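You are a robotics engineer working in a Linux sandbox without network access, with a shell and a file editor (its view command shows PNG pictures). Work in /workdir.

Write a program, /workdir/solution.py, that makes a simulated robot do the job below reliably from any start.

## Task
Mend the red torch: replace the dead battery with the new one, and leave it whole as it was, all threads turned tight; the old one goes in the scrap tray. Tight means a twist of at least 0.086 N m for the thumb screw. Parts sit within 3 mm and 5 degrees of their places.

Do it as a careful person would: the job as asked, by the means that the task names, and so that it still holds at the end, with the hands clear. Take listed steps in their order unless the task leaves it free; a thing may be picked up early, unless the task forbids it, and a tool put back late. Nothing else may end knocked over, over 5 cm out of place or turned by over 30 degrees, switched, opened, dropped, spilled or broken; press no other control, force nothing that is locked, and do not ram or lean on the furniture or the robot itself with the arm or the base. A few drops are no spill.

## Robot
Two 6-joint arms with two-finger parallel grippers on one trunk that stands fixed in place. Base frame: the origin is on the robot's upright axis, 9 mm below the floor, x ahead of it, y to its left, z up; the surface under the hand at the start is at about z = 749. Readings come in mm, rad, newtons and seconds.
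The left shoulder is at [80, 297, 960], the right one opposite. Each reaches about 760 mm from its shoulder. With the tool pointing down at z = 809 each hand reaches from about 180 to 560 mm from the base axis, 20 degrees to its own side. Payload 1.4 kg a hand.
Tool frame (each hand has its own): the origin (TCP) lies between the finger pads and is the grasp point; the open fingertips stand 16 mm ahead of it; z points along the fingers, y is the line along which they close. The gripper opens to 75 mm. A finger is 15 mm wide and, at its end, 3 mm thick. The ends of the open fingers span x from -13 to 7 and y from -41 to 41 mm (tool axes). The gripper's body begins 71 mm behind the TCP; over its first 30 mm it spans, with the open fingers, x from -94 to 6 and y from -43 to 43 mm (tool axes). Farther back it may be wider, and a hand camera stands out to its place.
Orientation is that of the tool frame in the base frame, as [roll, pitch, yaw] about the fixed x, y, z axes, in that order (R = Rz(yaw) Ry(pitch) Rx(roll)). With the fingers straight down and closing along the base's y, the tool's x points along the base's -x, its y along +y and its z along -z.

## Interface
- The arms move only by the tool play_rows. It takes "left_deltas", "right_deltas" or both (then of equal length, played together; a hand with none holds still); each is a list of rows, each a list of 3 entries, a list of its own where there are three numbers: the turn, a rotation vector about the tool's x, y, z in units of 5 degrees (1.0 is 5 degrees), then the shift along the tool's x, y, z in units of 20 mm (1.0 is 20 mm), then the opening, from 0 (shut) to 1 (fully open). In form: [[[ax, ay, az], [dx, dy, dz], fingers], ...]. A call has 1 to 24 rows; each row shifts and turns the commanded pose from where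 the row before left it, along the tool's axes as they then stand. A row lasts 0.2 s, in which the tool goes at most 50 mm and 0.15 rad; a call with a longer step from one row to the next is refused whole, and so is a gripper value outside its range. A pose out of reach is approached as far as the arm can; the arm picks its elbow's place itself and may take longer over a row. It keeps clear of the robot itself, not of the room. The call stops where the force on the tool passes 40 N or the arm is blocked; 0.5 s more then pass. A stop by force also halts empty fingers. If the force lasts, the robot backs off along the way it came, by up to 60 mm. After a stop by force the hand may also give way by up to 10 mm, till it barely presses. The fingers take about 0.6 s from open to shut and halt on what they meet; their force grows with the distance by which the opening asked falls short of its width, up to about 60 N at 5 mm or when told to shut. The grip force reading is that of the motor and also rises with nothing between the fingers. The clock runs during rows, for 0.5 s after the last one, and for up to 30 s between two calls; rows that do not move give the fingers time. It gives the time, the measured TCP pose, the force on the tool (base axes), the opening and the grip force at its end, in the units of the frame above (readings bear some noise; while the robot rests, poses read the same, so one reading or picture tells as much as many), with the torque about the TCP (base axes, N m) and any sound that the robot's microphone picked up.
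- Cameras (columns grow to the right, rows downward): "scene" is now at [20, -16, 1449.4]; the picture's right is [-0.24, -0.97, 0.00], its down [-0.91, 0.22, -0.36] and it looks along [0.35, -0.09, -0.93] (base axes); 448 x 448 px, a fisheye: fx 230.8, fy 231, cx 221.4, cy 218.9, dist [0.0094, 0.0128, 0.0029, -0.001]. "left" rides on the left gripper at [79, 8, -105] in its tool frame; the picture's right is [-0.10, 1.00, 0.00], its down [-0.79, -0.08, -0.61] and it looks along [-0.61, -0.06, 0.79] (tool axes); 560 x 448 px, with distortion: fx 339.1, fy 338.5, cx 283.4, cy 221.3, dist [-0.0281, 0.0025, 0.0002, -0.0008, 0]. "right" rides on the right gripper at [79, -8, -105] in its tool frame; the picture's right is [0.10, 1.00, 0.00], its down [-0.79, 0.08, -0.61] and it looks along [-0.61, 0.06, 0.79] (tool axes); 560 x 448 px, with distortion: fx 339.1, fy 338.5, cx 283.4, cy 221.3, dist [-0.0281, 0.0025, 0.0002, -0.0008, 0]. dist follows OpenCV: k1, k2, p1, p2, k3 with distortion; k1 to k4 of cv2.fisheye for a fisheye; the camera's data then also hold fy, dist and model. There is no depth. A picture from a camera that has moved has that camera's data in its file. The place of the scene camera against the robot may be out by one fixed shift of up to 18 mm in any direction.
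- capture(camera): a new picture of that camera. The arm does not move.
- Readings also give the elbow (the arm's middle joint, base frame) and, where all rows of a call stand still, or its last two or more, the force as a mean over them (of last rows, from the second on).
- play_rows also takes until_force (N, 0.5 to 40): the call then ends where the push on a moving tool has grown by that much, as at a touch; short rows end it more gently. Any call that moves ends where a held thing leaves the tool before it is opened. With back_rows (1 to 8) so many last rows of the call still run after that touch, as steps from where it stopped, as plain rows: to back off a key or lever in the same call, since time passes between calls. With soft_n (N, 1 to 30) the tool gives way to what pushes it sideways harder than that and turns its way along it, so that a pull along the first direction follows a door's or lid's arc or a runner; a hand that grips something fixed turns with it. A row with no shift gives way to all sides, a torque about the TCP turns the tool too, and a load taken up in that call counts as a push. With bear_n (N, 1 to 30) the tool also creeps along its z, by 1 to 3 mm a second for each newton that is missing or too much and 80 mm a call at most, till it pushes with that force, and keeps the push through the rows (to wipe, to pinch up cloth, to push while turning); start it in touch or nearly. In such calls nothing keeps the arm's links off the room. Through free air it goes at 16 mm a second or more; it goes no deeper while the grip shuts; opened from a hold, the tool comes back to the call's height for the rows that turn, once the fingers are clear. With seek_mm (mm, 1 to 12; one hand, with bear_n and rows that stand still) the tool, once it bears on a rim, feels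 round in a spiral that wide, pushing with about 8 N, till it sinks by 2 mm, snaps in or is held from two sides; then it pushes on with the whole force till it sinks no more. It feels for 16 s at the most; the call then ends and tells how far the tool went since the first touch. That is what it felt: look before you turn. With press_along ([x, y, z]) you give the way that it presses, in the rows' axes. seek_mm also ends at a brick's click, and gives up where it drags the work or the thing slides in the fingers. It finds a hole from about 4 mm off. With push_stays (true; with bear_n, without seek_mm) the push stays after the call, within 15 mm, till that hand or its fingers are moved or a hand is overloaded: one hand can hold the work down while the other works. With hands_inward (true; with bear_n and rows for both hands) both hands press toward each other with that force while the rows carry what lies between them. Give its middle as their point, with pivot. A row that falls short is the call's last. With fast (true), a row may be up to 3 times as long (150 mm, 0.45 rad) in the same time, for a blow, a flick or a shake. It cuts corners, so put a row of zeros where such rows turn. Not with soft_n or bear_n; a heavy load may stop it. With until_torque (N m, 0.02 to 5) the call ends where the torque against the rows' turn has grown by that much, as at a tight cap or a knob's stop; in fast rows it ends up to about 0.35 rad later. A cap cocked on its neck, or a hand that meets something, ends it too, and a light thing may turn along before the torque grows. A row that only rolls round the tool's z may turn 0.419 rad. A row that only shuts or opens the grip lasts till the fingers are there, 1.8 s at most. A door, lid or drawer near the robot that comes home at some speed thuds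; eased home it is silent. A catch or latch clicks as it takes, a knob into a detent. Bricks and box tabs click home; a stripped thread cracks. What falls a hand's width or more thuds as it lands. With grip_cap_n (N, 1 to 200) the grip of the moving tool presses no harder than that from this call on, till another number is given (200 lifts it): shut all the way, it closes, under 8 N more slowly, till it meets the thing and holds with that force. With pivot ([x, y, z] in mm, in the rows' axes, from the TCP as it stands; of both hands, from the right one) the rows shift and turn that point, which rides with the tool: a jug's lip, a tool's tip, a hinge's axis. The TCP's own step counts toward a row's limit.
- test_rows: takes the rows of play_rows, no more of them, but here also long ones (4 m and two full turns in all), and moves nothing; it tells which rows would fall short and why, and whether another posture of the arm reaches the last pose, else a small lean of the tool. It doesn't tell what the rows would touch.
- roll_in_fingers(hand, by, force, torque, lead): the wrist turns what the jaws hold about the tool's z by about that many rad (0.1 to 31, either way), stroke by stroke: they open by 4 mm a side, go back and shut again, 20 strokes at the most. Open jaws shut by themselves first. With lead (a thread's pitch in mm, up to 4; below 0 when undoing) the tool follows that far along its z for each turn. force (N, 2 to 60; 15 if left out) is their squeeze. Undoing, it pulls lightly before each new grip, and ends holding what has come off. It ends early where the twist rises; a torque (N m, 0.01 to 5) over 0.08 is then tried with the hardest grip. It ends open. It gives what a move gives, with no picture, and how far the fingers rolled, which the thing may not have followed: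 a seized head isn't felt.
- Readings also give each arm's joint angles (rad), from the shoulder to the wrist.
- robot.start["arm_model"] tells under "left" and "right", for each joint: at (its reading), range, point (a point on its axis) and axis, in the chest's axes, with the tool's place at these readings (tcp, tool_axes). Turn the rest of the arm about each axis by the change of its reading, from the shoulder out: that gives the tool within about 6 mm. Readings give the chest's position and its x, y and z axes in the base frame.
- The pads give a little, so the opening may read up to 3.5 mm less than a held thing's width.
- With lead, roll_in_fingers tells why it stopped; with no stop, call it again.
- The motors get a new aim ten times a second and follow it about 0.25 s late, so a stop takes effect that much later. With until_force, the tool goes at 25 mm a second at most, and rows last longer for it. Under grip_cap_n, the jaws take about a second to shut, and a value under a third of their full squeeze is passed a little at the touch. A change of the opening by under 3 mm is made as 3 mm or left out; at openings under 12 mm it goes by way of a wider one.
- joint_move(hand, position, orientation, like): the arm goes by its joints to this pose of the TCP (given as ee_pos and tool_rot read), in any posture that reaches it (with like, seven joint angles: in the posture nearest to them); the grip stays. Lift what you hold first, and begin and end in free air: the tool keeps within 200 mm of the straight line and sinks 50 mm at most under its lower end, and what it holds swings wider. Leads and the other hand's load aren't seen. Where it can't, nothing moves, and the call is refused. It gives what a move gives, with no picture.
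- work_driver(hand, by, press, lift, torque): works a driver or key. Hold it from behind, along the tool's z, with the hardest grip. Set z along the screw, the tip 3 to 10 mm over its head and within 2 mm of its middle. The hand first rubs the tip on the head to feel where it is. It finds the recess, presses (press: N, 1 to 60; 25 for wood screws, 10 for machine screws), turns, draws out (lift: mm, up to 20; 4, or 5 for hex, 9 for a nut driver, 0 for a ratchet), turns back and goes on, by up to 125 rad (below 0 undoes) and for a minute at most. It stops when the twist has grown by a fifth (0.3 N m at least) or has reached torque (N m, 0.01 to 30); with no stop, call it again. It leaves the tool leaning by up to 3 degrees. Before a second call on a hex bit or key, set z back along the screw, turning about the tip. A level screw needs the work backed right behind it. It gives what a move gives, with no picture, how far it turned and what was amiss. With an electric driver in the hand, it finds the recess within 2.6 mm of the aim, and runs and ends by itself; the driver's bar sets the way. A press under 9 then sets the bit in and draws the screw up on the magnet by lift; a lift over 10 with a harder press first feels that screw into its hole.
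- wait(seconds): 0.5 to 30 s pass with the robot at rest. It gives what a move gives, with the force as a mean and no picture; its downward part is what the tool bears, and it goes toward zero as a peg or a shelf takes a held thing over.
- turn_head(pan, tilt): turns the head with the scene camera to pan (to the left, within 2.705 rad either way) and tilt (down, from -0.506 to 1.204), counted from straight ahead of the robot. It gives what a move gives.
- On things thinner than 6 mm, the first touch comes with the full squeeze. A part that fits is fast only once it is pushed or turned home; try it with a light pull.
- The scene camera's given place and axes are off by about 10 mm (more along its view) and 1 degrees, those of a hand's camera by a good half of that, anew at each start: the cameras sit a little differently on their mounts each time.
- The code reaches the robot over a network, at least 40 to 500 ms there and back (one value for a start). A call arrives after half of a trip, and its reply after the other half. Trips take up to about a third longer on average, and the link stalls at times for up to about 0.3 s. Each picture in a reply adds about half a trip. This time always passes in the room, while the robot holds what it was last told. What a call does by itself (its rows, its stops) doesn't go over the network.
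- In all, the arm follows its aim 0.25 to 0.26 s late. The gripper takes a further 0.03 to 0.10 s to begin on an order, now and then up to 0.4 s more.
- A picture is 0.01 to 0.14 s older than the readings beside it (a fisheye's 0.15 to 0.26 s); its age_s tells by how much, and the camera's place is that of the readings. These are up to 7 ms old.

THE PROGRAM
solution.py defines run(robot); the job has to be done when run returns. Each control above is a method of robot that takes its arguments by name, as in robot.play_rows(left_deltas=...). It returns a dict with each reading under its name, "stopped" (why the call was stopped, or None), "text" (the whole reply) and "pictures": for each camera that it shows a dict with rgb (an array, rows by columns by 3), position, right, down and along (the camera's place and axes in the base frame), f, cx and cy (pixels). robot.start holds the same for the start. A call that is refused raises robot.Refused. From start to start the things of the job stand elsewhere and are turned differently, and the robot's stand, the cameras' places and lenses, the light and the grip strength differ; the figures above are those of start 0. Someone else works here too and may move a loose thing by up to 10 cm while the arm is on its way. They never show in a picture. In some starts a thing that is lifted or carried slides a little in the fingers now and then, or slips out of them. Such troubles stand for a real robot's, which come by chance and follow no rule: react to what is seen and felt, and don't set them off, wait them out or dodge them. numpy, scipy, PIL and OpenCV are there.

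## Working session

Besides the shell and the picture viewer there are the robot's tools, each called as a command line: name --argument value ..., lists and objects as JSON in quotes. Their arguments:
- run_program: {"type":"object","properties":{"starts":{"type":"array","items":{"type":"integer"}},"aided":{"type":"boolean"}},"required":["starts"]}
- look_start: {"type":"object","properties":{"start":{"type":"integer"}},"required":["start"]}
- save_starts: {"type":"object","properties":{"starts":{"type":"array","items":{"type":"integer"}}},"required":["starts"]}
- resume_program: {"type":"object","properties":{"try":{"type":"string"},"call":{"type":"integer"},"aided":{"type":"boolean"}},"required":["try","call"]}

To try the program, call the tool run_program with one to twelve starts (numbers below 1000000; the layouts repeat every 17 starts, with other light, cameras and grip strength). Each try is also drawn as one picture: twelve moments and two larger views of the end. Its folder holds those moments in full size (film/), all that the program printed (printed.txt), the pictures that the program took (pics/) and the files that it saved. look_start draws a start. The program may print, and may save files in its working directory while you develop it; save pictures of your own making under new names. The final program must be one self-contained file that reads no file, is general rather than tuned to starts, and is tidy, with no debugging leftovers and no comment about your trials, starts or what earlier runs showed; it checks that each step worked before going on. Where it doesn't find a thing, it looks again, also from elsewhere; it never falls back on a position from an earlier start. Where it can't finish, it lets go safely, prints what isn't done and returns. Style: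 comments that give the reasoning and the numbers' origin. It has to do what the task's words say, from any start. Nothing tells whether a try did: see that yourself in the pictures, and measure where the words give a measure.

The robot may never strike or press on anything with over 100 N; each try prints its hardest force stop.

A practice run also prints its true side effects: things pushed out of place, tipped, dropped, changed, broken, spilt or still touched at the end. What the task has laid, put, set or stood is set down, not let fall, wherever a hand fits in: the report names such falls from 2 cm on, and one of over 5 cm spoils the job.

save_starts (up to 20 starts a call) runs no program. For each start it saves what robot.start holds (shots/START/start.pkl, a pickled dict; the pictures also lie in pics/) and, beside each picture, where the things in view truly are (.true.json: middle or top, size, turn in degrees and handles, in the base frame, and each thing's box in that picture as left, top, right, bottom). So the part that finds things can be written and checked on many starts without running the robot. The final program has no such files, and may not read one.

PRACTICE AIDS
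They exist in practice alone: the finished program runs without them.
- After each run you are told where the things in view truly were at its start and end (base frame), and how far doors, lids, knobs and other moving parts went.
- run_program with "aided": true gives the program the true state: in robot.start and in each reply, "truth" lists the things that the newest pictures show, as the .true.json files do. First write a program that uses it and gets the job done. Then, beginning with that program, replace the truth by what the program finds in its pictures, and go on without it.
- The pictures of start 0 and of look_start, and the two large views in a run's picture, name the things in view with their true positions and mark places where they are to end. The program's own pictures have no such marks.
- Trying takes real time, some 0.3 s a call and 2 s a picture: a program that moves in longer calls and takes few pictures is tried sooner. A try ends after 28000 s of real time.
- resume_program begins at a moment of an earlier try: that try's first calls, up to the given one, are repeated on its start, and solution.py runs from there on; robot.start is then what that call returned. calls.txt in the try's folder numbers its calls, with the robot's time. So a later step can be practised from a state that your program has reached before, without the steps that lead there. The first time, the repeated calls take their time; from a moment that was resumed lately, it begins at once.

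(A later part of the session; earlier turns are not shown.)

```bash
cd /workdir && wc -l src/*.py && cat src/60_planning.py src/90_job.py
```

```text
    99 src/10_geometry.py
    66 src/15_kinematics.py
   107 src/20_shapes.py
   149 src/25_models.py
   297 src/30_pictures.py
   193 src/40_belief.py
   255 src/50_arms.py
   216 src/55_seeing.py
   136 src/60_planning.py
   175 src/70_handling.py
   164 src/80_screws.py
   117 src/85_opening.py
   103 src/87_closing.py
    93 src/88_recovery.py
    66 src/90_job.py
  2236 total
# ---------------------------------------------------------------------------------------------
# Planning which hand takes a part how, and where it puts it
# ---------------------------------------------------------------------------------------------

class Move(NamedTuple):
    arm: Arm
    reach: np.ndarray  # the tool in the part's frame before the jaws shut
    grasp: np.ndarray  # and once they have turned the part square to them
    goal: np.ndarray
    part: Part  # as it lies
    jaws: float  # their opening while they reach for it


# The ways to hold a battery, as turns that bring the jaws' line to y: across its width, across a
# diagonal (33 degrees from that), across its thickness, and that also when it stands on end.
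# With each goes the roll that takes it past its next tipping point on the way to lying flat.
HOLDS = ([(np.eye(4), 0), (turn("x", 180), -66)]
         + [(turn("x", s * roll), -s * tip) for roll, tip in ((33, 10), (90, 48), (147, 34)) for s in BOTH]
         + [(turn("y", s * 90) @ turn("x", 90), -60) for s in BOTH])


def as_it_lies(name, T):
    """A part the way it offers itself to the jaws at the pose T, its own frame in that one's, and
    the roll with which to set it down."""
    part, (hold, tip) = PARTS[name], max(HOLDS, key=lambda way: way[0][2, :3] @ T[2, :3])
    if not tip:
        return part, hold, tip
    posture = standing(part.shape, hold)
    shape = Shape([solid for solid in placed(part.shape, posture) if solid.outline])
    _, y, z = shape.points.T
    widest = min(z[y > y.max() - 1].max(), z[y < y.min() + 1].max())
    return part._replace(shape=shape, width=np.ptp(y), grip=(0, widest - 7), offsets=(0,)), posture, tip


def grasp_pose(part, yaw, pitch, offset=0, skew=0, roll=0):
    x, z = part.grip
    z = max(z, 1.5 + 5.8 * np.sin(pitch * DEG))  # a leaning fingertip has one corner lower
    # A leaning pad trails behind its tip, so the tip goes that much further.
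    ahead = min(part.shape.points[:, 2].max() - z, 20) / 2 * np.tan(pitch * DEG) - offset
    return (shift(x, 0, z) @ turn("z", yaw) @ shift(ahead) @ turn("x", roll) @ pointing(skew, pitch)
            @ shift(0, 0, -TIP))


def free_places(rig, name, kept):
    """Poses on the bare bench where a part has room all round, and what each costs."""
    belief = rig.belief
    x, y, yaw = (a.ravel() for a in np.meshgrid(np.arange(-380, 260, 20), np.arange(-270, 80, 20), np.arange(0, 360, 30)))
    poses = np.array([turn("z", a) for a in yaw])
    poses[:, 0, 3], poses[:, 1, 3] = x, y
    skin = belief.skin(name, name)
    skin = skin[np.unique(np.floor(skin[:, :2] / 12), axis=0, return_index=True)[1]]
    outlines = skin @ poses[:, :3, :3].transpose(0, 2, 1) + poses[:, None, :3, 3]
    taken = [apply(inv(T), shape.skin) for shape, T in Space(belief, [name]).things]
    room, spare = (rig.bench.clearance(outlines, np.vstack(taken + more)).min(1) for more in ([], kept))
    cost = norm(np.c_[x, y] - PARTS[name].parking) / 200 + np.abs(wrap(yaw)) / 360 + ramp(room, 40, 18) + 3 * (spare < 25)
    order = np.argsort(cost)
    order = order[room[order] > 18]
    kept = order[np.unique(np.c_[x // 60, y // 60, yaw][order], axis=0, return_index=True)[1]]
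    return poses[kept], cost[kept]


def plan(rig, name, goals=None, care=1, snug=False):
    """The cheapest chain of moves that takes a part to one of the goals, or with none given to a
    free place. Where one grasp can't serve both ends, the part is set down on the way and taken
    anew. 'care' weighs how much an upright, central grasp matters at the goal. With 'snug' the
    fingertips may brush what lies next to the part."""
    belief = rig.belief
    here, seated = belief.pose(name), belief.rides_on(name, ["body"])
    free, free_cost = free_places(rig, name, rig.bench.kept if goals is None else [])
    part, posture, tip = as_it_lies(name, here)
    if tip and goals is not None:
        raise Trouble(f"the {name} has tipped over")
    here, jaws = here @ inv(posture), round(part.width + 12) if snug else wide_open(part)
    places = free @ standing(part.shape, turn("x", tip)) if tip else free
    places = places if goals is None else np.concatenate([places, goals])

    # Columns are grasps. Rows are places, the first of them being the ways to reach for the part.
    styles = list(itertools.product((0, 180), range(0, 57, 4), part.offsets[:1 if seated else None]))
    askew = [(0, 0)] if seated else list(itertools.product(range(-30, 31, 10), (0, -10, 10)))
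    reaches = np.array([[grasp_pose(part, *style, *way) for style in styles] for way in askew])
    grasps = reaches[askew.index((0, 0))]
    tools = np.concatenate([here @ reaches, places[:, None] @ grasps])
    row = np.arange(len(tools))
    at_start, given = row < len(askew), row >= len(askew) + len(free)
    at_goal = ~at_start if goals is None else given
    awkward = np.array([pitch / 50 + offset / 30 for _, pitch, offset in styles])
    extra = np.r_[np.abs(askew) @ [1 / 12, 1 / 4], free_cost, np.zeros(given.sum())]
    cost = 0.5 + extra[:, None] + np.select([given, at_start & seated], [care, 8], 1)[:, None] * awkward
    room = np.hstack([arm.room(tools) for arm in rig.arms])
    cost = np.where(room > 0, np.tile(cost, 2) + ramp(room, 10, 0), np.inf)
    # At the torch the left hand comes from behind, where neither reflector nor handle hides its work.
    cost[given & (care > 1) | at_start & seated, len(styles):] += 2.5

    space = Space(belief, [name])

    @functools.lru_cache(maxsize=None)
    def clear(row, column):
        arm = rig.arms[column // len(styles)]
        T, points = tools[row, column % len(styles)], hand_points(arm.hand, jaws if at_start[row] else round(part.width + 14 * (not tip)))
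        X, above_tips = apply(T, points), points[:, 2] < 0
        nested = given[row] or at_start[row] and (seated or snug)
        return (X[above_tips, 2].min() > 6 and arm.apart(T, rest_pose(rig.other(arm))) > norm(part.shape.points).max() - 10
                and space.gap(X[above_tips | (not nested)]) > (-2 if snug and at_start[row] else 4)
                and (not at_start[row] or part.shape.gap(apply(inv(here), X)) > 2))

    while True:
        to_go = np.where(at_goal, 0, np.inf)
        for _ in range(4):
            arriving = cost + np.where(at_start, np.inf, to_go)[:, None]
            leaving = cost + arriving.min(0)
            to_go = np.where(at_goal, 0, leaving.min(1))
        first = to_go[at_start].argmin()
        if np.isinf(to_go[first]):
            if not snug:
                return plan(rig, name, goals, care, True)
            raise Trouble(f"no hand can take the {name} from where it is to where it has to go")
        chain = []
        while not at_goal[first]:
            column = leaving[first].argmin()
            chain.append((first, column, arriving[:, column].argmin()))
            first = chain[-1][2]
        blocked = [(row, column) for a, column, b in chain for row in (a, b) if not clear(row, column)]
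        if not blocked:
            break
        cost[tuple(zip(*blocked))] = np.inf
    dev_say("plan", name, *[(rig.arms[c // len(styles)].hand, styles[c % len(styles)], askew[a] if at_start[a] else '', round(room[a, c]), ff(to_vector(places[b - len(askew)])[[0, 1, 5]], 0)) for a, c, b in chain])  #DEV
    moves = []
    for a, column, b in chain:
        hand, style = divmod(column, len(styles))
        reach, grasp = inv(posture) @ [reaches[a, style] if at_start[a] else grasps[style], grasps[style]]
        moves.append(Move(rig.arms[hand], reach, grasp, places[b - len(askew)] @ posture, part, jaws))
    return moves


def wide_open(part):
    return min(round(1.4 * part.width + 16), FULL_OPENING)
# ---------------------------------------------------------------------------------------------
# The job
# ---------------------------------------------------------------------------------------------

def prepare(rig):
    belief = rig.belief
    survey(rig)
    find(rig, "tray", TRAY, shift(190, -60, 0))
    find(rig, "new battery", BATTERY, shift(170, 60, 0))
    moves = (plan(rig, "dead battery", tray_places(belief))
             + plan(rig, "new battery", [belief.pose("body") @ BATTERY_SEAT], 8))
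    rig.bench.kept = [apply(move.goal, BATTERY.skin) for move in moves]


STEPS = [
    ("find the torch, the tray and the new battery", prepare),
    *((f"take the {name} out", remove_screw, name) for name in SCREWS),
    ("lift the cover off", put_aside, "cover", unseat_cover),
    ("take the side lamp out", put_aside, "lamp", unseat_lamp),
    ("take the battery's keeper off", put_aside, "keeper", unseat_keeper),
    ("put the dead battery in the scrap tray", scrap, "dead battery"),
    ("fit the new battery", fit_battery, "new battery"),
    ("snap the keeper on", fit_keeper, "keeper"),
    ("put the side lamp back", lay_in, "lamp", PEG),
    ("put the cover back", lay_in, "cover", 13),
    ("snap the handle's clip on", fit_clip),
    *((f"put the {name} back", fit_screw, name) for name in SCREWS),
    *((f"tighten the {name}", tighten_screw, name) for name in SCREWS),
    ("leave the torch in its cradle as it lay", reseat_torch, 2.5),
]


def withdraw(rig):
    free_hands(rig)
    if "body" in rig.belief.shape:
        for arm in rig.arms:
            rest(arm)


def attempt(rig, what, step, *arguments, remedy=recover):
    for tries in range(8):
        try:
            if tries:
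                remedy(rig)
            step(rig, *arguments)
            return True
        except (Trouble, np.linalg.LinAlgError) as trouble:
            print(f"Trying to {what}: {trouble}.")
            dev_trouble(trouble, tries)  #DEV
    return False


def work(rig, steps):
    for k, step in enumerate(steps):
        if not attempt(rig, *step):
            return [what for what, *_ in steps[k:]]
        dev_step(step[0])  #DEV
    return []


def run(robot):
    rig = Rig(robot)
    undone = work(rig, STEPS)
    if not attempt(rig, "take the hands away", withdraw, remedy=free_hands):
        undone.append("take the hands away")
    print(f"Not done: {'; '.join(undone)}." if undone else "The torch is mended.")
```

```bash
cd /workdir && cat src/55_seeing.py && cat dev/lib.py dev/x_all.py
```

```text
# ---------------------------------------------------------------------------------------------
# Finding the things and keeping track of them
# ---------------------------------------------------------------------------------------------

LYING = spread([1, 1, 0.3], [0.3, 0.3, 1])  # how well a thing just set down on the bench is known
SEATED = spread(0.05, 0.05)


class Bench:
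    """Which points round the cradle have been seen to be bare bench."""

    def __init__(self):
        self.grid = np.stack(np.meshgrid(np.arange(-400, 301, 10.0), np.arange(-300, 131, 10.0), [0.0]), -1)[:, :, 0]
        self.votes = np.zeros(self.grid.shape[:2])
        self.kept = []  # outlines that are kept free for setting the batteries down on their way

    def note(self, belief, picture):
        view = belief.pose(picture.camera)
        X = apply(inv(view), self.grid)
        pixels = picture.project(X)
        seen = picture.shows(pixels) & (X[..., 2] > 20)
        seen[seen] = np.isinf(cast(belief.scene(view), unit(X[seen]))[0])
        # Most of what lies near the cradle is bench. Shadows change its brightness but not its hue.
        near = seen & (norm(self.grid) < 220)
        if near.sum() > 100:
            colour = np.log(picture.sample(pixels) + 5)
            colour -= np.median(colour[near], axis=0)
            alike = (np.ptp(colour, axis=-1) < 0.14) & (np.abs(colour.mean(-1)) < 0.7)
            self.votes += seen * np.where(alike, 1, -1)

    def cells(self, points):
        cell = np.clip(np.rint((points - self.grid[0, 0])[..., :2] / 10) + 1, 0, np.array(self.votes.shape[::-1]) + 1)
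        return cell[..., 1].astype(int), cell[..., 0].astype(int)

    def clearance(self, points, taken):
        """The distance from each point to the nearest that is taken or isn't known to be bare."""
        bare = np.pad(np.uint8(self.votes > 0), 1)
        bare[self.cells(taken)] = 0
        return 10 * cv2.distanceTransform(bare, cv2.DIST_L2, 5)[self.cells(points)]

    def headroom(self, points):
        """How high to pass over each point: higher where something lies that has no model."""
        return np.where(np.pad(self.votes, 1)[self.cells(points)] < -1, 42, 18)


def add(belief, name, shape, T, sigma, parent="cradle"):
    belief.put(name, T, sigma, parent)
    belief.shape[name] = shape


def see(arm, knocked=False):
    """Takes a picture and fits the torch and what is fixed to the bench to it."""
    belief, picture = arm.belief, arm.look()
    if knocked:
        guesses = [belief.pose("body")] + [shift(x, 0, SPLIT) for x in range(0, 90, 14)]
        belief.refit(picture, "body", guesses, spread([5, 2, 1], [2, 1, 2]))
    names = ["cradle", "block"] + [name for name in ("body", "cover", "clip", *SCREWS) if belief.rides_on(name, ["body"])]
    if belief.fit(picture, names) < 0.45:
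        # In a posture unlike those seen so far the arm may be further off than the filter expects.
        before = belief.cov.copy()
        belief.loosen(arm.hand, spread(6, 1))
        if belief.fit(picture, names, 0.55) < 0.55:
            belief.cov = before
    return picture


def jolted(belief):
    """The torch lies loose in its cradle: a touch can slide it along, or roll it a little."""
    x, doubt = belief.pose("body")[0, 3], spread([2, 1, 0.1], [0.8, 0.1, 0.6])
    if x < 20:  # its tail is between the cradle's cheeks
        belief.put("body", shift(x, 0, SPLIT), doubt, "cradle")
    else:
        belief.loosen("body", doubt)


def rest_pose(arm):
    """The arm drawn in and swung away from the other one, as far as the wall allows."""
    yaws = yaw_of(arm.base) + SIDE[arm.hand] * np.arange(25, -31, -5)
    poses = np.array([shift(*arm.shoulder[:2], 240) @ turn("z", yaw) @ shift(275) @ pointing(0, 15) for yaw in yaws])
    return poses[np.minimum(arm.room(poses), 8).argmax()]


def rest(arm):
    if norm((arm.pose - rest_pose(arm))[:3, 3]) > 40:
        arm.travel(rest_pose(arm), None if arm.held else FULL_OPENING)


def go(arm, T, jaws=None):
    """Travels with the other arm out of the way."""
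    rest(arm.rig.other(arm))
    arm.travel(T, jaws)


def find_torch(rig):
    """Finds the torch in the hand cameras, swinging the arms about their shoulders if need be."""
    belief = rig.belief
    pictures = [Picture(rig.robot.start["pictures"][arm.hand], arm.hand) for arm in rig.arms]
    for arm, picture in zip(rig.arms, pictures):
        # The fingers in a picture tell how the camera sits on its mount.
        belief.fit(picture, [arm.hand], shapes=[gripper(arm.hand, arm.opening, True)])

    def views():
        yield from pictures[::-1]
        for swing, arm in itertools.product((25, -50, 25), rig.arms):
            arm.move(shift(*arm.shoulder) @ turn("z", swing) @ shift(*-arm.shoulder) @ arm.pose)
            yield arm.look()

    for picture in views():
        view = belief.pose(picture.camera)
        plane = inv(view) @ shift(0, 0, 740)  # the bench is within about 10 mm of that height
        score, seen = ranked(detect(picture, plane, WHOLE_TORCH, ((200, 750), (-450, 500)), belief.scene(view),
                                    spread([6, 6, 10], [2, 2, 3]), 3))[0]
        if score > 0.68:  # other things reach 0.55 at most
            T = view @ seen
            add(belief, "cradle", CRADLE, shift(*T[:3, 3]) @ turn("z", yaw_of(T)), spread(40, [0.05, 0.05, 10]), None)
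            if belief.fit(picture, ["cradle"], shapes=[WHOLE_TORCH], near=[seen]) > 0.6:
                return
            del belief.shape["cradle"]
            belief.put("cradle", np.eye(4), spread(0, 0))
    raise Trouble("the torch is nowhere in sight")


def survey(rig):
    """Looks at the torch from several sides with each hand, which calibrates the arms."""
    belief = rig.belief
    find_torch(rig)
    add(belief, "body", BODY, shift(0, 0, SPLIT), spread([1, 1, 0.1], [0.5, 0.1, 0.5]))
    for name in ("cover", "lamp", "keeper", "dead battery"):
        add(belief, name, PARTS[name].shape, PARTS[name].seat, SEATED, "body")
    add(belief, "clip", CLIP, CLIP_SEAT, spread(0.3, 0.3), "cover")
    for name, T in SCREWS.items():
        add(belief, name, SCREW, T, spread(0.2, 0.1), "cover")
    # The block for the screws belongs to the same fixture as the cradle.
    add(belief, "block", BLOCK, shift(-209.5, 95, 0), spread([2, 2, 0.2], [0.1, 0.1, 1]))
    rig.bench.note(belief, see(rig.left))
    rig.bench.note(belief, see(rig.right))
    for arm in rig.arms[::-1]:
        for point, distance, swing in (((-60, -90, 0), 360, -40), ((-90, -60, 0), 340, 35), ((-20, 0, 50), 210, 0)):
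            go(arm, arm.view(np.array(point), distance, swing=swing))
            rig.bench.note(belief, see(arm))
        if belief.sigma("body", arm.hand)[:3].max() > 1.5:
            raise Trouble(f"the {arm.hand} camera can't make out the torch")


def standing(shape, T):
    """The turn T, shifted so that the shape is centred on the origin and touches z = 0."""
    X = np.vstack([solid.points for solid in placed(shape, T) if solid.outline])
    return shift(*-(X.min(0) + np.ptp(X, axis=0) * [0.5, 0.5, 0])) @ T


def label_side(picture, seen):
    """The new battery has the same outline upside down. Returns the turn, none or a half, that
    puts its red terminal where the picture has it, or None if its faces are seen edge on."""
    def evidence(twin):
        T = seen @ twin
        terminal = apply(T, TERMINAL)
        facing = ramp(-unit(terminal) @ T[:3, 2], 0.1, 0.4)
        column, row = np.clip(picture.project(terminal), 4, picture.size - 5).round().astype(int)
        return facing * (min(picture.fits[RED, row - 2:row + 3, column - 2:column + 3].max(), 0.6) - 0.3)

    worse, better = sorted((np.eye(4), shift(0, 0, 28.5) @ turn("x", 180)), key=evidence)
    return better if evidence(better) - evidence(worse) > 0.15 else None


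def spot(rig, picture, name, shape, around, fallen=False):
    """Searches a picture for a thing near the pose 'around'. One that has fallen may lie on any
    face or lean, on the bench, in the torch or on top of it."""
    belief = rig.belief
    view = belief.pose(picture.camera)
    others = belief.scene(view, [other for other in belief.shape if belief.rides_on(other, [name])])
    region = around[:2, 3:] + (160 if fallen else 250) * BOTH

    def search(postures, heights, doubt, count):
        # Of the two ways round that look nearly alike, the one nearer to how it lay is likelier.
        return ranked((score + 0.03 * (inv(around) @ view @ T @ P)[0, 0], T @ P) for P in postures for height in heights
                      for score, T in detect(picture, inv(view) @ shift(0, 0, height), Shape(placed(shape, P)),
                                             region, others, doubt, count))

    faces = [np.eye(4)] + [standing(shape, turn(*how)) for how in (("x", 90), ("y", 90), ("y", -90)) if fallen]
    score, seen = search(faces, [0], spread([4, 4, 2], [1, 1, 5]), 6)[0]
    dev_spot(name, [(score, view @ seen)])  #DEV
    face = max(faces, key=lambda P: P[2, :3] @ (view @ seen)[2, :3])
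    foot = view @ seen @ inv(face)
    T, doubt = shift(*foot[:2, 3]) @ turn("z", yaw_of(foot)) @ face, LYING * [8, 8, 1, 1, 1, 4]
    if fallen and score < 0.85:
        leans = [(0, roll) for roll in range(-60, 91, 30)] + list(itertools.product((-20, 20), (0, 90)))
        matches = search([standing(shape, turn("y", a) @ turn("x", b)) for a, b in leans], (0, 22, 44), spread([4, 4, 8], 7), 3)
        # A box at the wrong roll has much the same outline, so the best are tried at other rolls too.
        middle = shift(*shape.skin.mean(0))
        best = ranked(try_pose(picture, shape, guess @ middle @ turn("x", roll) @ inv(middle), spread(5, 6), others)
                      for _, guess in matches[:6] for roll in range(-60, 91, 30))[0]
        dev_spot(name, [(best[0], view @ best[1])])  #DEV
        if best[0] > max(score + 0.03, 0.78):
            (score, seen), T, doubt = best, view @ best[1], spread(8, 5)
    twin = label_side(picture, seen) if shape is BATTERY and fallen else np.eye(4)
    if score < (0.68 if fallen else 0.6) or twin is None:
        return False
    add(belief, name, shape, T @ twin, SEATED)
    belief.loosen(name, doubt, inv(face @ twin))
    explained = norm(rig.bench.grid - T[:3, 3]) < norm(shape.points).max() + 25
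    rig.bench.votes[explained] = np.maximum(rig.bench.votes[explained], 0)
    return belief.fit(picture, [name], near=[seen @ twin]) > 0.5


def find(rig, name, shape, around, fallen=False):
    """Looks for a thing with both hands, first at 'around' from several sides, then all over the bench."""
    here = around[:3, 3] * [1, 1, 0]
    elsewhere = sorted((np.array([x, y, 0.0]) for x in (-220, 0, 200) for y in (-130, 110)), key=lambda p: norm(p - here))
    for point, swing in [(here, swing) for swing in (0, 35, -35)] + [(point, 0) for point in elsewhere]:
        for arm in sorted(rig.arms, key=lambda a: norm(a.shoulder - point)):
            T = arm.view(point, 280 if fallen else 320, swing=swing)
            if not arm.held and arm.room(T) > 0:
                go(arm, T, FULL_OPENING)
                if spot(rig, see(arm, fallen), name, shape, shift(*(point - here)) @ around, fallen):
                    return
    raise Trouble(f"the {name} is nowhere in sight")
"""development: the program's own code, and the pictures of a run with the belief at that time"""
import sys,glob,json,pickle,zlib,cv2,numpy as np
for f in sorted(glob.glob('/workdir/src/*.py')): exec(compile(open(f).read(),f,'exec'))
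exec(open('/workdir/dev/hooks.py').read());DEV.draw=False;DEV.out='/tmp'
def rundir(run):
    r,_,s=run.partition('_');return sorted(glob.glob(f'/workdir/runs/{r}_start{s or "*"}'))[0]
class V: pass
def views(run,ns=None):
    out=[];d0=rundir(run);L=[(k,o) for n,k,o in pickle.load(open(d0+'/log.pkl','rb')) if n=='capture']
    files={}
    if not os.path.exists(d0+'/keys.pkl'):
        for f in glob.glob(d0+'/pics/*.png'): files[cv2.imread(f)[200,200:208,::-1].tobytes()]=f
        try: pickle.dump(files,open(d0+'/keys.pkl','wb'))
        except Exception: pass
    else: files=pickle.load(open(d0+'/keys.pkl','rb'))
    for k,o in L:
        if ns is None or o['n'] in ns:
            v=V();v.h=k['camera'];d=dict(o['pictures'][v.h]);d['rgb']=cv2.imread(files[d['key']])[...,::-1]
            v.pic=Picture(d,v.h);v.raw=d['rgb'];v.i=o['n'];v.run=run;v.truth=o.get('truth')
            v.b=Belief();dev_restore(v.b,zlib.decompress(o['belief']));out.append(v)
    return out
def truth(s):
    T={}
    for c in ('scene','left','right'):
        for t in json.load(open(f'/workdir/shots/{s}/pics/000_{c}.true.json'))['things']:
            if 'centre' in t: T[t['name']]=t
    return T
def torchframe(s):
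    t=truth(s)['case cover'];return shift(*t['centre'][:2],t['foot_top_z'][0])@turn('z',t['yaw'])@shift(0,-14.5,-40)
BAT=[(267,1,-66),(221,39,-113),(196,71,39),(97,123,-6),(213,32,98),(248,114,179),(163,147,-16),(222,-7,-36),(-1,133,39),(248,20,131),(232,173,-61),(173,90,110),(218,79,148),(220,128,46),(254,42,-172),(223,-13,-17),(144,142,159)]
def fake(s):
    r=V();r.start=pickle.load(open(f'/workdir/shots/{s}/start.pkl','rb'));rig=Rig(r);b=rig.belief;T=torchframe(s);t=truth(s)['scrap tray']
    add(b,'cradle',CRADLE,T,LYING,None);add(b,'body',BODY,shift(0,0,SPLIT),LYING)
    for n in list(PARTS)[:4]: add(b,n,PARTS[n].shape,PARTS[n].seat,LYING,'body')
    add(b,'clip',CLIP,CLIP_SEAT,LYING,'cover')
    for n in SCREWS: add(b,n,SCREW,SCREWS[n],LYING,'cover')
    add(b,'tray',TRAY,inv(T)@shift(*t['centre'][:2],T[2,3])@turn('z',t['yaw']),LYING)
    add(b,'new battery',BATTERY,shift(*BAT[s][:2])@turn('z',BAT[s][2]),LYING)
    g=rig.bench.grid;rig.bench.votes=1.*((g[...,1]>-235)&(g[...,0]>-340)&~((abs(g[...,0]+209)<45)&(abs(g[...,1]-95)<20)))
    return rig
def loadsnap(run,n):
    d=rundir(run);r=V();blob=pickle.load(open(d+'/snaps.pkl','rb'))[n];r.start=pickle.loads(zlib.decompress(blob))[2];rig=Rig(r);dev_resume(rig,(n,base64.b64encode(blob)));return rig
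def main(rig,b,L,R): work(rig,STEPS);L.look();dev_true('screw','clip','cover','body');withdraw(rig)
```

```bash
cd /workdir && cat src/50_arms.py src/70_handling.py
```

```text
# ---------------------------------------------------------------------------------------------
# Moving the arms
# ---------------------------------------------------------------------------------------------

class Trouble(Exception):
    """A step did not work out."""


class Space:
    """The things that a hand has to keep clear of: all but those named and what rides on them."""

    def __init__(self, belief, without):
        self.things = [(shape, inv(belief.pose(name)))
                       for name, shape in belief.shape.items() if not belief.rides_on(name, without)]

    def gap(self, points):
        return min((shape.gap(apply(T, points)) for shape, T in self.things), default=40)


class Arm:
    """One arm. It is told true poses in the cradle's frame and commands what leads there. Its
    joints are springs, so a push is set by how far the command lies beyond the tool."""

    def __init__(self, rig, hand):
        self.rig, self.hand, self.belief = rig, hand, rig.belief
        self.command = self.read  # rows count from the last commanded pose
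        self.jaws = FULL_OPENING
        self.lag = np.zeros(6)  # degrees by which the joints lately came to rest off their command
        self.lead = np.zeros(6)  # degrees by which they were last sent further against friction
        self.intent = self.pose, 0 * UP  # the pose and the push last asked for
        self.held, self.held_width = None, 0.0

    @property
    def read(self):
        return self.belief.read[self.hand]

    @property
    def pose(self):
        return self.belief.pose(self.hand)

    @property
    def base(self):
        return inv(self.belief.value["cradle"])

    @property
    def shoulder(self):
        return apply(self.base, shoulder(self.hand))

    @property
    def opening(self):
        return self.belief.opening[self.hand]

    @property
    def point(self):
        """What has to be in the right place, in the tool frame: the held part's foot or the fingertips."""
        return self.belief.value[self.held][:3, 3] if self.held else TIP * UP

    def joints(self, T):
        # An elbow that is bent by less than 12 degrees gains only 3 mm of reach.
        return inverse(self.hand, inv(self.base) @ T @ inv(self.belief.value[self.hand]), 12)

    def room(self, T):
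        """Degrees or mm left to the nearest limit, for one pose or many."""
        q, stretch = self.joints(T)
        q = np.stack([q, q - self.belief.value[self.hand + " offsets"]])  # true and as read
        balls = HAND_BALLS[:, :3] @ np.swapaxes(T[..., :3, :3], -1, -2) + T[..., None, :3, 3]
        gaps = np.minimum(apply(inv(self.base), balls)[..., 0] - CHEST_X, WALL_X - balls[..., 0]) - HAND_BALLS[:, 3]
        return np.min([np.minimum(q - JOINT_LOW, JOINT_HIGH - q).min((0, -1)), stretch, gaps.min(-1)], axis=0)

    def balls(self, T):
        """Middles and radii of balls that cover the arm, its hand and its load."""
        joints = apply(self.base, forward(self.hand, self.joints(T)[0])[1])
        links = np.linspace(joints[1:4], joints[2:5], 6).reshape(-1, 3)
        load = apply(T, self.belief.skin(self.held, self.hand)) if self.held else links[:0]
        return (np.vstack([apply(T, HAND_BALLS[:, :3]), links, load]),
                np.r_[HAND_BALLS[:, 3], np.full(len(links), 50), np.full(len(load), 30)])

    def apart(self, T, other_pose):
        """The gap to the other arm."""
        (A, a), (B, b) = self.balls(T), self.rig.other(self).balls(other_pose)
        return (norm(A[:, None] - B) - a[:, None] - b).min()

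    def give(self, q):
        """The degrees that each joint gives way for each newton that the fingertips exert."""
        return torques(self.hand, q, TIP * UP) @ self.base[:3, :3].T / STIFFNESS[:, None]

    def aim(self, T, push):
        """The joint angles to command so that the tool exerts the force 'push' at T."""
        # Where the arm is too short the tool leans: each degree brings the wrist about 4 mm nearer.
        point = apply(T, self.point)
        pivot = shift(*point) @ turn("z", bearing(point - self.shoulder))
        T = pivot @ turn("y", np.clip(self.joints(T)[1] / 4, -8, 0)) @ inv(pivot) @ T
        q = true = self.joints(T)[0]
        for _ in range(5):
            error = self.belief.misreading(self.hand, q)[0]
            q = np.clip(true - error, JOINT_LOW, JOINT_HIGH)
            if norm(q + error - true) > 0.01:
                # A joint at its limit may cost the tool's direction, but not its place.
                reached = self.base @ forward(self.hand, q + error)[0] @ self.belief.value[self.hand]
                true = self.joints(shift(*apply(T, self.point) - apply(reached, self.point)) @ reached)[0]
        return q - self.lag + self.give(q) @ (push + self.belief.load[self.hand] * UP)

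    def strain(self):
        """How far the joints lie behind their command beyond lag, friction and load, and their give."""
        q = inverse(self.hand, self.read)[0]
        give = self.give(q)
        behind = inverse(self.hand, self.command)[0] - q
        return behind + self.lag - self.lead - give[:, 2] * self.belief.load[self.hand], give

    @property
    def push(self):
        """The force that the tool exerts. The springs tell it far better than the motors do."""
        strain, give = self.strain()
        return np.linalg.lstsq(give, strain, rcond=None)[0]

    @property
    def twist(self):
        """The torque in N m that the fingertips exert about the upright, clockwise from above."""
        T, points, axes = forward(self.hand, inverse(self.hand, self.read)[0])
        levers = np.c_[np.cross(axes, apply(T, TIP * UP) - points) / 1000, axes]
        return -np.linalg.lstsq(levers / STIFFNESS[:, None], self.strain()[0], rcond=0.002)[0][5]

    def play(self, steps, **options):
        """Plays rows through a list of (command, opening)."""
        limits = (140, 25) if options.get("fast") else (48, 8.5)  # just under a row's
        starts = [self.command] + [T for T, _ in steps]
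        steps = [(P, jaws) for start, (T, jaws) in zip(starts, steps) for P in line(start, T, *limits)]
        for first in range(0, len(steps), 24):
            rows, last = [], self.command
            for T, jaws in steps[first:first + 24]:
                v = to_vector(inv(last) @ T).round(5)
                rows.append([(v[3:] / 5).tolist(), (v[:3] / 20).tolist(), float(jaws) / FULL_OPENING])
                last = T
            self.command = last  #DEV
            reply = self.rig.call("play_rows", **{self.hand + "_deltas": rows}, **options)
            self.command, self.jaws = last, jaws
            if reply["stopped"] or "out of reach" in reply["text"]:
                # The robot then counts from where the tool has got to.
                self.command, self.intent = self.read, (self.pose, 0 * UP)
                raise Trouble(f"the {self.hand} arm {reply['stopped'] or 'is out of reach'}")

    def drive(self, points, **options):
        """Goes through a list of (pose, push, opening). Each joint is sent further by what
        friction holds it back."""
        steps, last, self.lead = [], inverse(self.hand, self.read)[0], np.zeros(6)
        for T, push, jaws in points:
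            q = self.aim(T, push)
            self.lead, last = np.clip(self.lead + 2 * (q - last), -FRICTION, FRICTION), q
            steps.append((forward(self.hand, np.clip(q + self.lead, JOINT_LOW, JOINT_HIGH))[0],
                          self.jaws if jaws is None else jaws))
        self.intent = points[-1][:2]
        self.play(steps, **options)

    def follow(self, poses, jaws=None):
        """Moves through free air, and learns the joints' lag from where they come to rest."""
        self.drive([(T, 0 * UP, jaws) for T in poses])
        self.lag = np.clip(self.lag - 0.35 * self.strain()[0], -1, 1)

    def move(self, T, mm=25.0, jaws=None):
        self.follow(line(self.pose, T, mm, 7), jaws)

    def settle(self, T, within=0.8, tries=4):
        for _ in range(tries):
            miss = apply(self.pose - T, self.point)
            if norm(miss * [1, 1, 0.5]) < within:
                break
            self.move(T, 12)

    def press(self, T, push, mm=6.0, jaws=None, **options):
        """Moves in touch with something, to T or as far toward it as the force 'push' gets."""
        start, before = self.intent
        n = len(line(start, T, mm, 3)) + int(3 * norm(push - before) / mm)  # the arm gives about 3 mm a newton
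        self.drive([(between(start, T, k / n), before + (push - before) * k / n, jaws) for k in range(1, n + 1)], **options)

    def grip(self, jaws, force=None):
        self.play([(self.command, jaws)] * 2, **({} if force is None else {"grip_cap_n": force}))

    def travel(self, goal, jaws=None):
        """To 'goal' with all joints turning evenly, which keeps them in range, and lifted just
        enough to clear the things: what slips out on the way has little height to fall."""
        jaws = self.jaws if jaws is None else jaws
        space, base, other_pose = Space(self.belief, [self.hand]), self.base, self.rig.other(self).pose
        points = [hand_points(self.hand, round(max(width, self.opening * bool(self.held)))) for width in (self.jaws, jaws)]
        points = np.vstack(points + ([self.belief.skin(self.held, self.hand)] if self.held else []))

        def lift(T):
            X = apply(T, points)
            lowest = max(0, (self.rig.bench.headroom(X) - X[:, 2]).max())
            return next((h for h in lowest + np.arange(0, 150, 5) if space.gap(X + h * UP) > 15), 150)

        a, b = (inverse(self.hand, inv(base) @ T, 12)[0] for T in (self.pose, goal))
        n = int(max(np.abs(b - a).max() / 7, np.abs(b - a)[:3].max() / 4)) + 2
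        way = [base @ forward(self.hand, q)[0] for q in np.linspace(a, b, n)]

        def drawn_in(by):
            return [shift(*by * share * unit((self.shoulder - T[:3, 3])[:2])) @ T
                    for share, T in zip(np.sin(np.linspace(0, np.pi, n)), way)]

        # Where the other arm is near, the way bends toward the hand's own shoulder.
        way = drawn_in(min((0, 40, 80, 120), key=lambda by: by / 400 + sum(
            ramp(self.apart(T, other_pose), 25, -50) + ramp(self.room(T), 0, -30) for T in drawn_in(by))))
        # Each lift begins a step early, lasts a step longer and then slopes off.
        steps = np.abs(np.arange(n)[:, None] - np.arange(n))
        lifts = (np.array([lift(T) for T in way]) - 20 * np.maximum(steps - 1, 0)).max(1)
        if lifts[0] > 12:
            self.move(raised(way[0], lifts[0]))
        self.follow([raised(T, h) for T, h in zip(way[1:-1], lifts[1:])] + [raised(goal, lifts[-1])]
                    + line(raised(goal, lifts[-1]), goal, 25, 7), jaws)

    def view(self, point, distance, pitch=0.0, swing=0.0):
        """A pose from which the camera sees a point just short of the fingertips."""
        yaw = bearing(point - self.shoulder) + swing
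        poses = []
        for lean in np.arange(pitch, 56, 5):
            T = turn("z", -swing) @ pointing(yaw, lean) @ turn("z", -swing)
            T = shift(*(point - apply(T @ camera_mount(self.hand), distance * unit(np.array([0, -0.25, 1]))))) @ T
            poses.append(raised(T, max(0, 130 - T[2, 3])))
        return poses[np.minimum(self.room(np.array(poses)), 8).argmax()]

    def look(self):
        return Picture(self.rig.call("capture", camera=self.hand)["pictures"][self.hand], self.hand)


class Rig:
    """The robot with its belief and with all that it has heard."""

    def __init__(self, robot):
        self.robot, self.readings, self.belief, self.sounds = robot, {}, Belief(), []
        self.note(robot.start)
        self.arms = self.left, self.right = Arm(self, "left"), Arm(self, "right")
        self.bench, self.lost = Bench(), set()

    def note(self, reply):
        self.readings.update(reply)
        if reply.get("heard"):
            self.sounds.append(str(reply["heard"]))
        for hand in SIDE:
            T = shift(*self.readings[hand + "_ee_pos"])
            T[:3, :3] = Rotation.from_euler("xyz", self.readings[hand + "_tool_rot"]).as_matrix()
            self.belief.take_reading(hand, T, self.readings[hand + "_opening"])

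    def call(self, control, **arguments):
        try:
            reply = getattr(self.robot, control)(**arguments)
        except self.robot.Refused as refusal:
            raise Trouble(f"{control} was refused: {refusal}") from refusal
        self.note(reply)
        dev_call(self, control, arguments, reply)  #DEV
        return reply

    def heard(self, sound):
        return any(sound in sounds for sounds in self.sounds)

    def other(self, arm):
        return self.right if arm is self.left else self.left
# ---------------------------------------------------------------------------------------------
# Taking parts up and setting them down
# ---------------------------------------------------------------------------------------------

PADS = shift(-1, 0, TIP - 4)  # where the pads bear on a part, in the tool frame


def lies_flat(T):
    return lean_of(T) < 9 and T[2, 3] < 8


def unmoved(arm, name):
    """Looks whether a thing still is where it was. If it isn't, it is searched for."""
    belief, shape = arm.belief, arm.belief.shape[name]
    before, picture = belief.pose(name), see(arm)
    if belief.rides_on(name, ["body"]):
        return True
    belief.loosen(name, LYING)
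    fallen = not lies_flat(before)
    enough = 0.75 if fallen else 0.55
    if belief.fit(picture, [name], enough) < enough and not spot(arm.rig, picture, name, shape, before, fallen):
        find(arm.rig, name, shape, before, name in PARTS)
        return False
    return norm(to_vector(inv(before) @ belief.pose(name))) < 8


def reach_for(rig, name, goals=None, care=1):
    """Plans a part's way and brings the open jaws round it. Returns the moves."""
    belief = rig.belief
    for _ in range(6):
        moves = plan(rig, name, goals, care)
        arm, reach, _, _, part, jaws = moves[0]
        above = part.shape.points[:, 2].max() - part.grip[1] + 6
        go(arm, raised(belief.pose(name) @ reach, above + 28), jaws)
        if unmoved(arm, name):
            arm.move(raised(belief.pose(name) @ reach, above))
            if unmoved(arm, name):
                arm.settle(raised(belief.pose(name) @ reach, above), 2)
                arm.settle(belief.pose(name) @ reach, 1)
                return moves
    raise Trouble(f"the {name} doesn't stay where it is seen")


def holding(arm):
    return abs(arm.opening - arm.held_width) < 3


def take_hold(move, name, squeeze=None):
    """Shuts the jaws, which centre the part between them and turn it square."""
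    arm, belief, part = move.arm, move.arm.belief, move.part
    arm.grip(0, squeeze or part.squeeze)
    if abs(arm.opening - part.width) > 3:
        arm.grip(move.jaws)
        raise Trouble(f"the jaws didn't get hold of the {name}")
    kept = from_vector(to_vector(belief.pose(name, arm.hand) @ move.reach) * [1, 0, 1, 0, 1, 0])
    belief.put(name, kept @ inv(move.grasp), SEATED, arm.hand)
    belief.loosen(name, spread([1, 0.15, 0.8], [0.25, 0.6, 0.3]), move.grasp @ PADS)
    arm.held, arm.held_width, belief.load[arm.hand] = name, part.width, part.weight


def watch(arm):
    """Looks at the torch and at how the held part sits in the fingers, where it may have slid."""
    belief, name = arm.belief, arm.held
    if not holding(arm):
        raise Trouble(f"the {name} has slipped out")
    picture, pads, slide = see(arm), inv(belief.value[name]) @ PADS, spread([1, 0, 1], [0, 1.5, 0])
    belief.loosen(name, 0.4 * slide, pads)
    share = belief.fit(picture, [name], 0.7)
    if share < 0.7:
        guesses = [PADS @ turn("y", angle) @ inv(pads) for angle in range(-30, 31, 10)]
        if not belief.refit(picture, name, guesses, 3 * slide, pads, max(share + 0.12, 0.55)):
            belief.fit(picture, [name])


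def open_jaws(arm, onto, sigma):
    """Opens the jaws with no strain left in the arm, so that the hand doesn't jump."""
    belief, name = arm.belief, arm.held
    belief.load[arm.hand] = 0.0
    arm.press(arm.pose, 0 * UP, 12)
    belief.attach(name, onto, sigma)
    arm.held = None
    arm.grip(min(arm.opening + 14, FULL_OPENING))


def let_go(arm, onto, sigma):
    open_jaws(arm, onto, sigma)
    if abs(arm.pose[2, 1]) > 0.3:  # the part leans on the lower finger, which eases it down
        arm.move(arm.pose @ shift(0, 0, -20), 3)
    arm.move(raised(arm.pose, 45))


def lower(arm, goal, onto=None):
    """Carries the held part to a place on the bench, or in a thing, which may get moved meanwhile."""
    belief, name = arm.belief, arm.held
    place = inv(belief.pose(onto or "cradle")) @ goal
    for _ in range(4):
        go(arm, raised(belief.pose(onto or "cradle") @ place, 36 if onto else 20) @ inv(belief.value[name]))
        watch(arm)
        if not onto or unmoved(arm, onto):
            break
    T = belief.pose(onto or "cradle") @ place @ inv(belief.value[name])
    if arm.room(T) < -25:
        raise Trouble(f"the place for the {name} is out of reach")
    arm.move(raised(T, 8), 15)
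    belief.load[arm.hand] = 0.0
    arm.press(raised(T, -2), -1.0 * UP)
    if apply(arm.pose - T, arm.point)[2] > 7:
        raise Trouble(f"something is in the way under the {name}")


def set_down(arm, goal, onto=None):
    name = arm.held
    lower(arm, goal, onto)
    let_go(arm, "cradle", LYING + spread(1, 1))
    unmoved(arm, name)


def fetch(rig, name, goals=None, care=1, unseat=take_hold):
    """Takes a part up, by way of other places if need be, so that it can go to one of the goals.
    Returns that last move. 'unseat' takes it out of the torch."""
    for _ in range(6):
        move, *more = reach_for(rig, name, goals, care)
        (unseat if rig.belief.parent[name] == "body" else take_hold)(move, name)
        if not more:
            return move
        set_down(move.arm, move.goal)
    raise Trouble(f"the {name} doesn't get to where it has to go")


class Fitting:
    """The held part on its way into a seat, which is given in the frame of another thing."""

    def __init__(self, arm, frame, seat):
        self.arm, self.belief, self.name, self.frame, self.seat = arm, arm.belief, arm.held, frame, seat

    def tool(self, height, x=0.0, y=0.0):
        return self.belief.pose(self.frame) @ shift(x, y, height) @ self.seat @ inv(self.belief.value[self.name])

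    @property
    def height(self):
        return (self.belief.pose(self.name, self.frame) - self.seat)[2, 3]

    def enter(self, rim):
        """Lowers the part past the height 'rim', where it can catch. The arm lands within about a
        millimetre; if that misses, the part is rubbed across the spot till it drops in."""
        arm = self.arm
        go(arm, self.tool(rim + 22))
        watch(arm)
        for attempt in range(5):
            arm.settle(self.tool(rim + 5), 0.8)
            watch(arm)
            arm.settle(self.tool(rim + 3), 0.6)
            dev_say("hover", inv(self.seat) @ self.belief.pose(self.name, self.frame))  #DEV
            arm.press(self.tool(rim - 7), 0 * UP, 3)
            dev_say("down", self.height)  #DEV
            if self.height > rim - 3.5:
                star = [r * turn("z", a + 25 * attempt)[:2, 0] for a in (0, 60, 120) for r in (1, 2, 1, 0, -1, -2, -1, 0)]
                arm.drive([(self.tool(rim - 6, *2.5 * p), 0 * UP, None) for p in star])
                arm.press(self.tool(rim - 8), 0 * UP)
                dev_say("rubbed", self.height)  #DEV
            if self.height < rim - 3.5:
                return
            jolted(self.belief)
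        raise Trouble(f"the {self.name} doesn't go in")


def drawn_out(arm):
    """How far the held part is over its seat. A part that sticks brings the torch up with it."""
    belief = arm.belief
    belief.loosen("body", spread([2, 1, 4], [3, 3, 0.5]))
    see(arm)
    height = Fitting(arm, "body", PARTS[arm.held].seat).height
    dev_say("out", height, belief.pose("body"))  #DEV
    jolted(belief)
    return height
```

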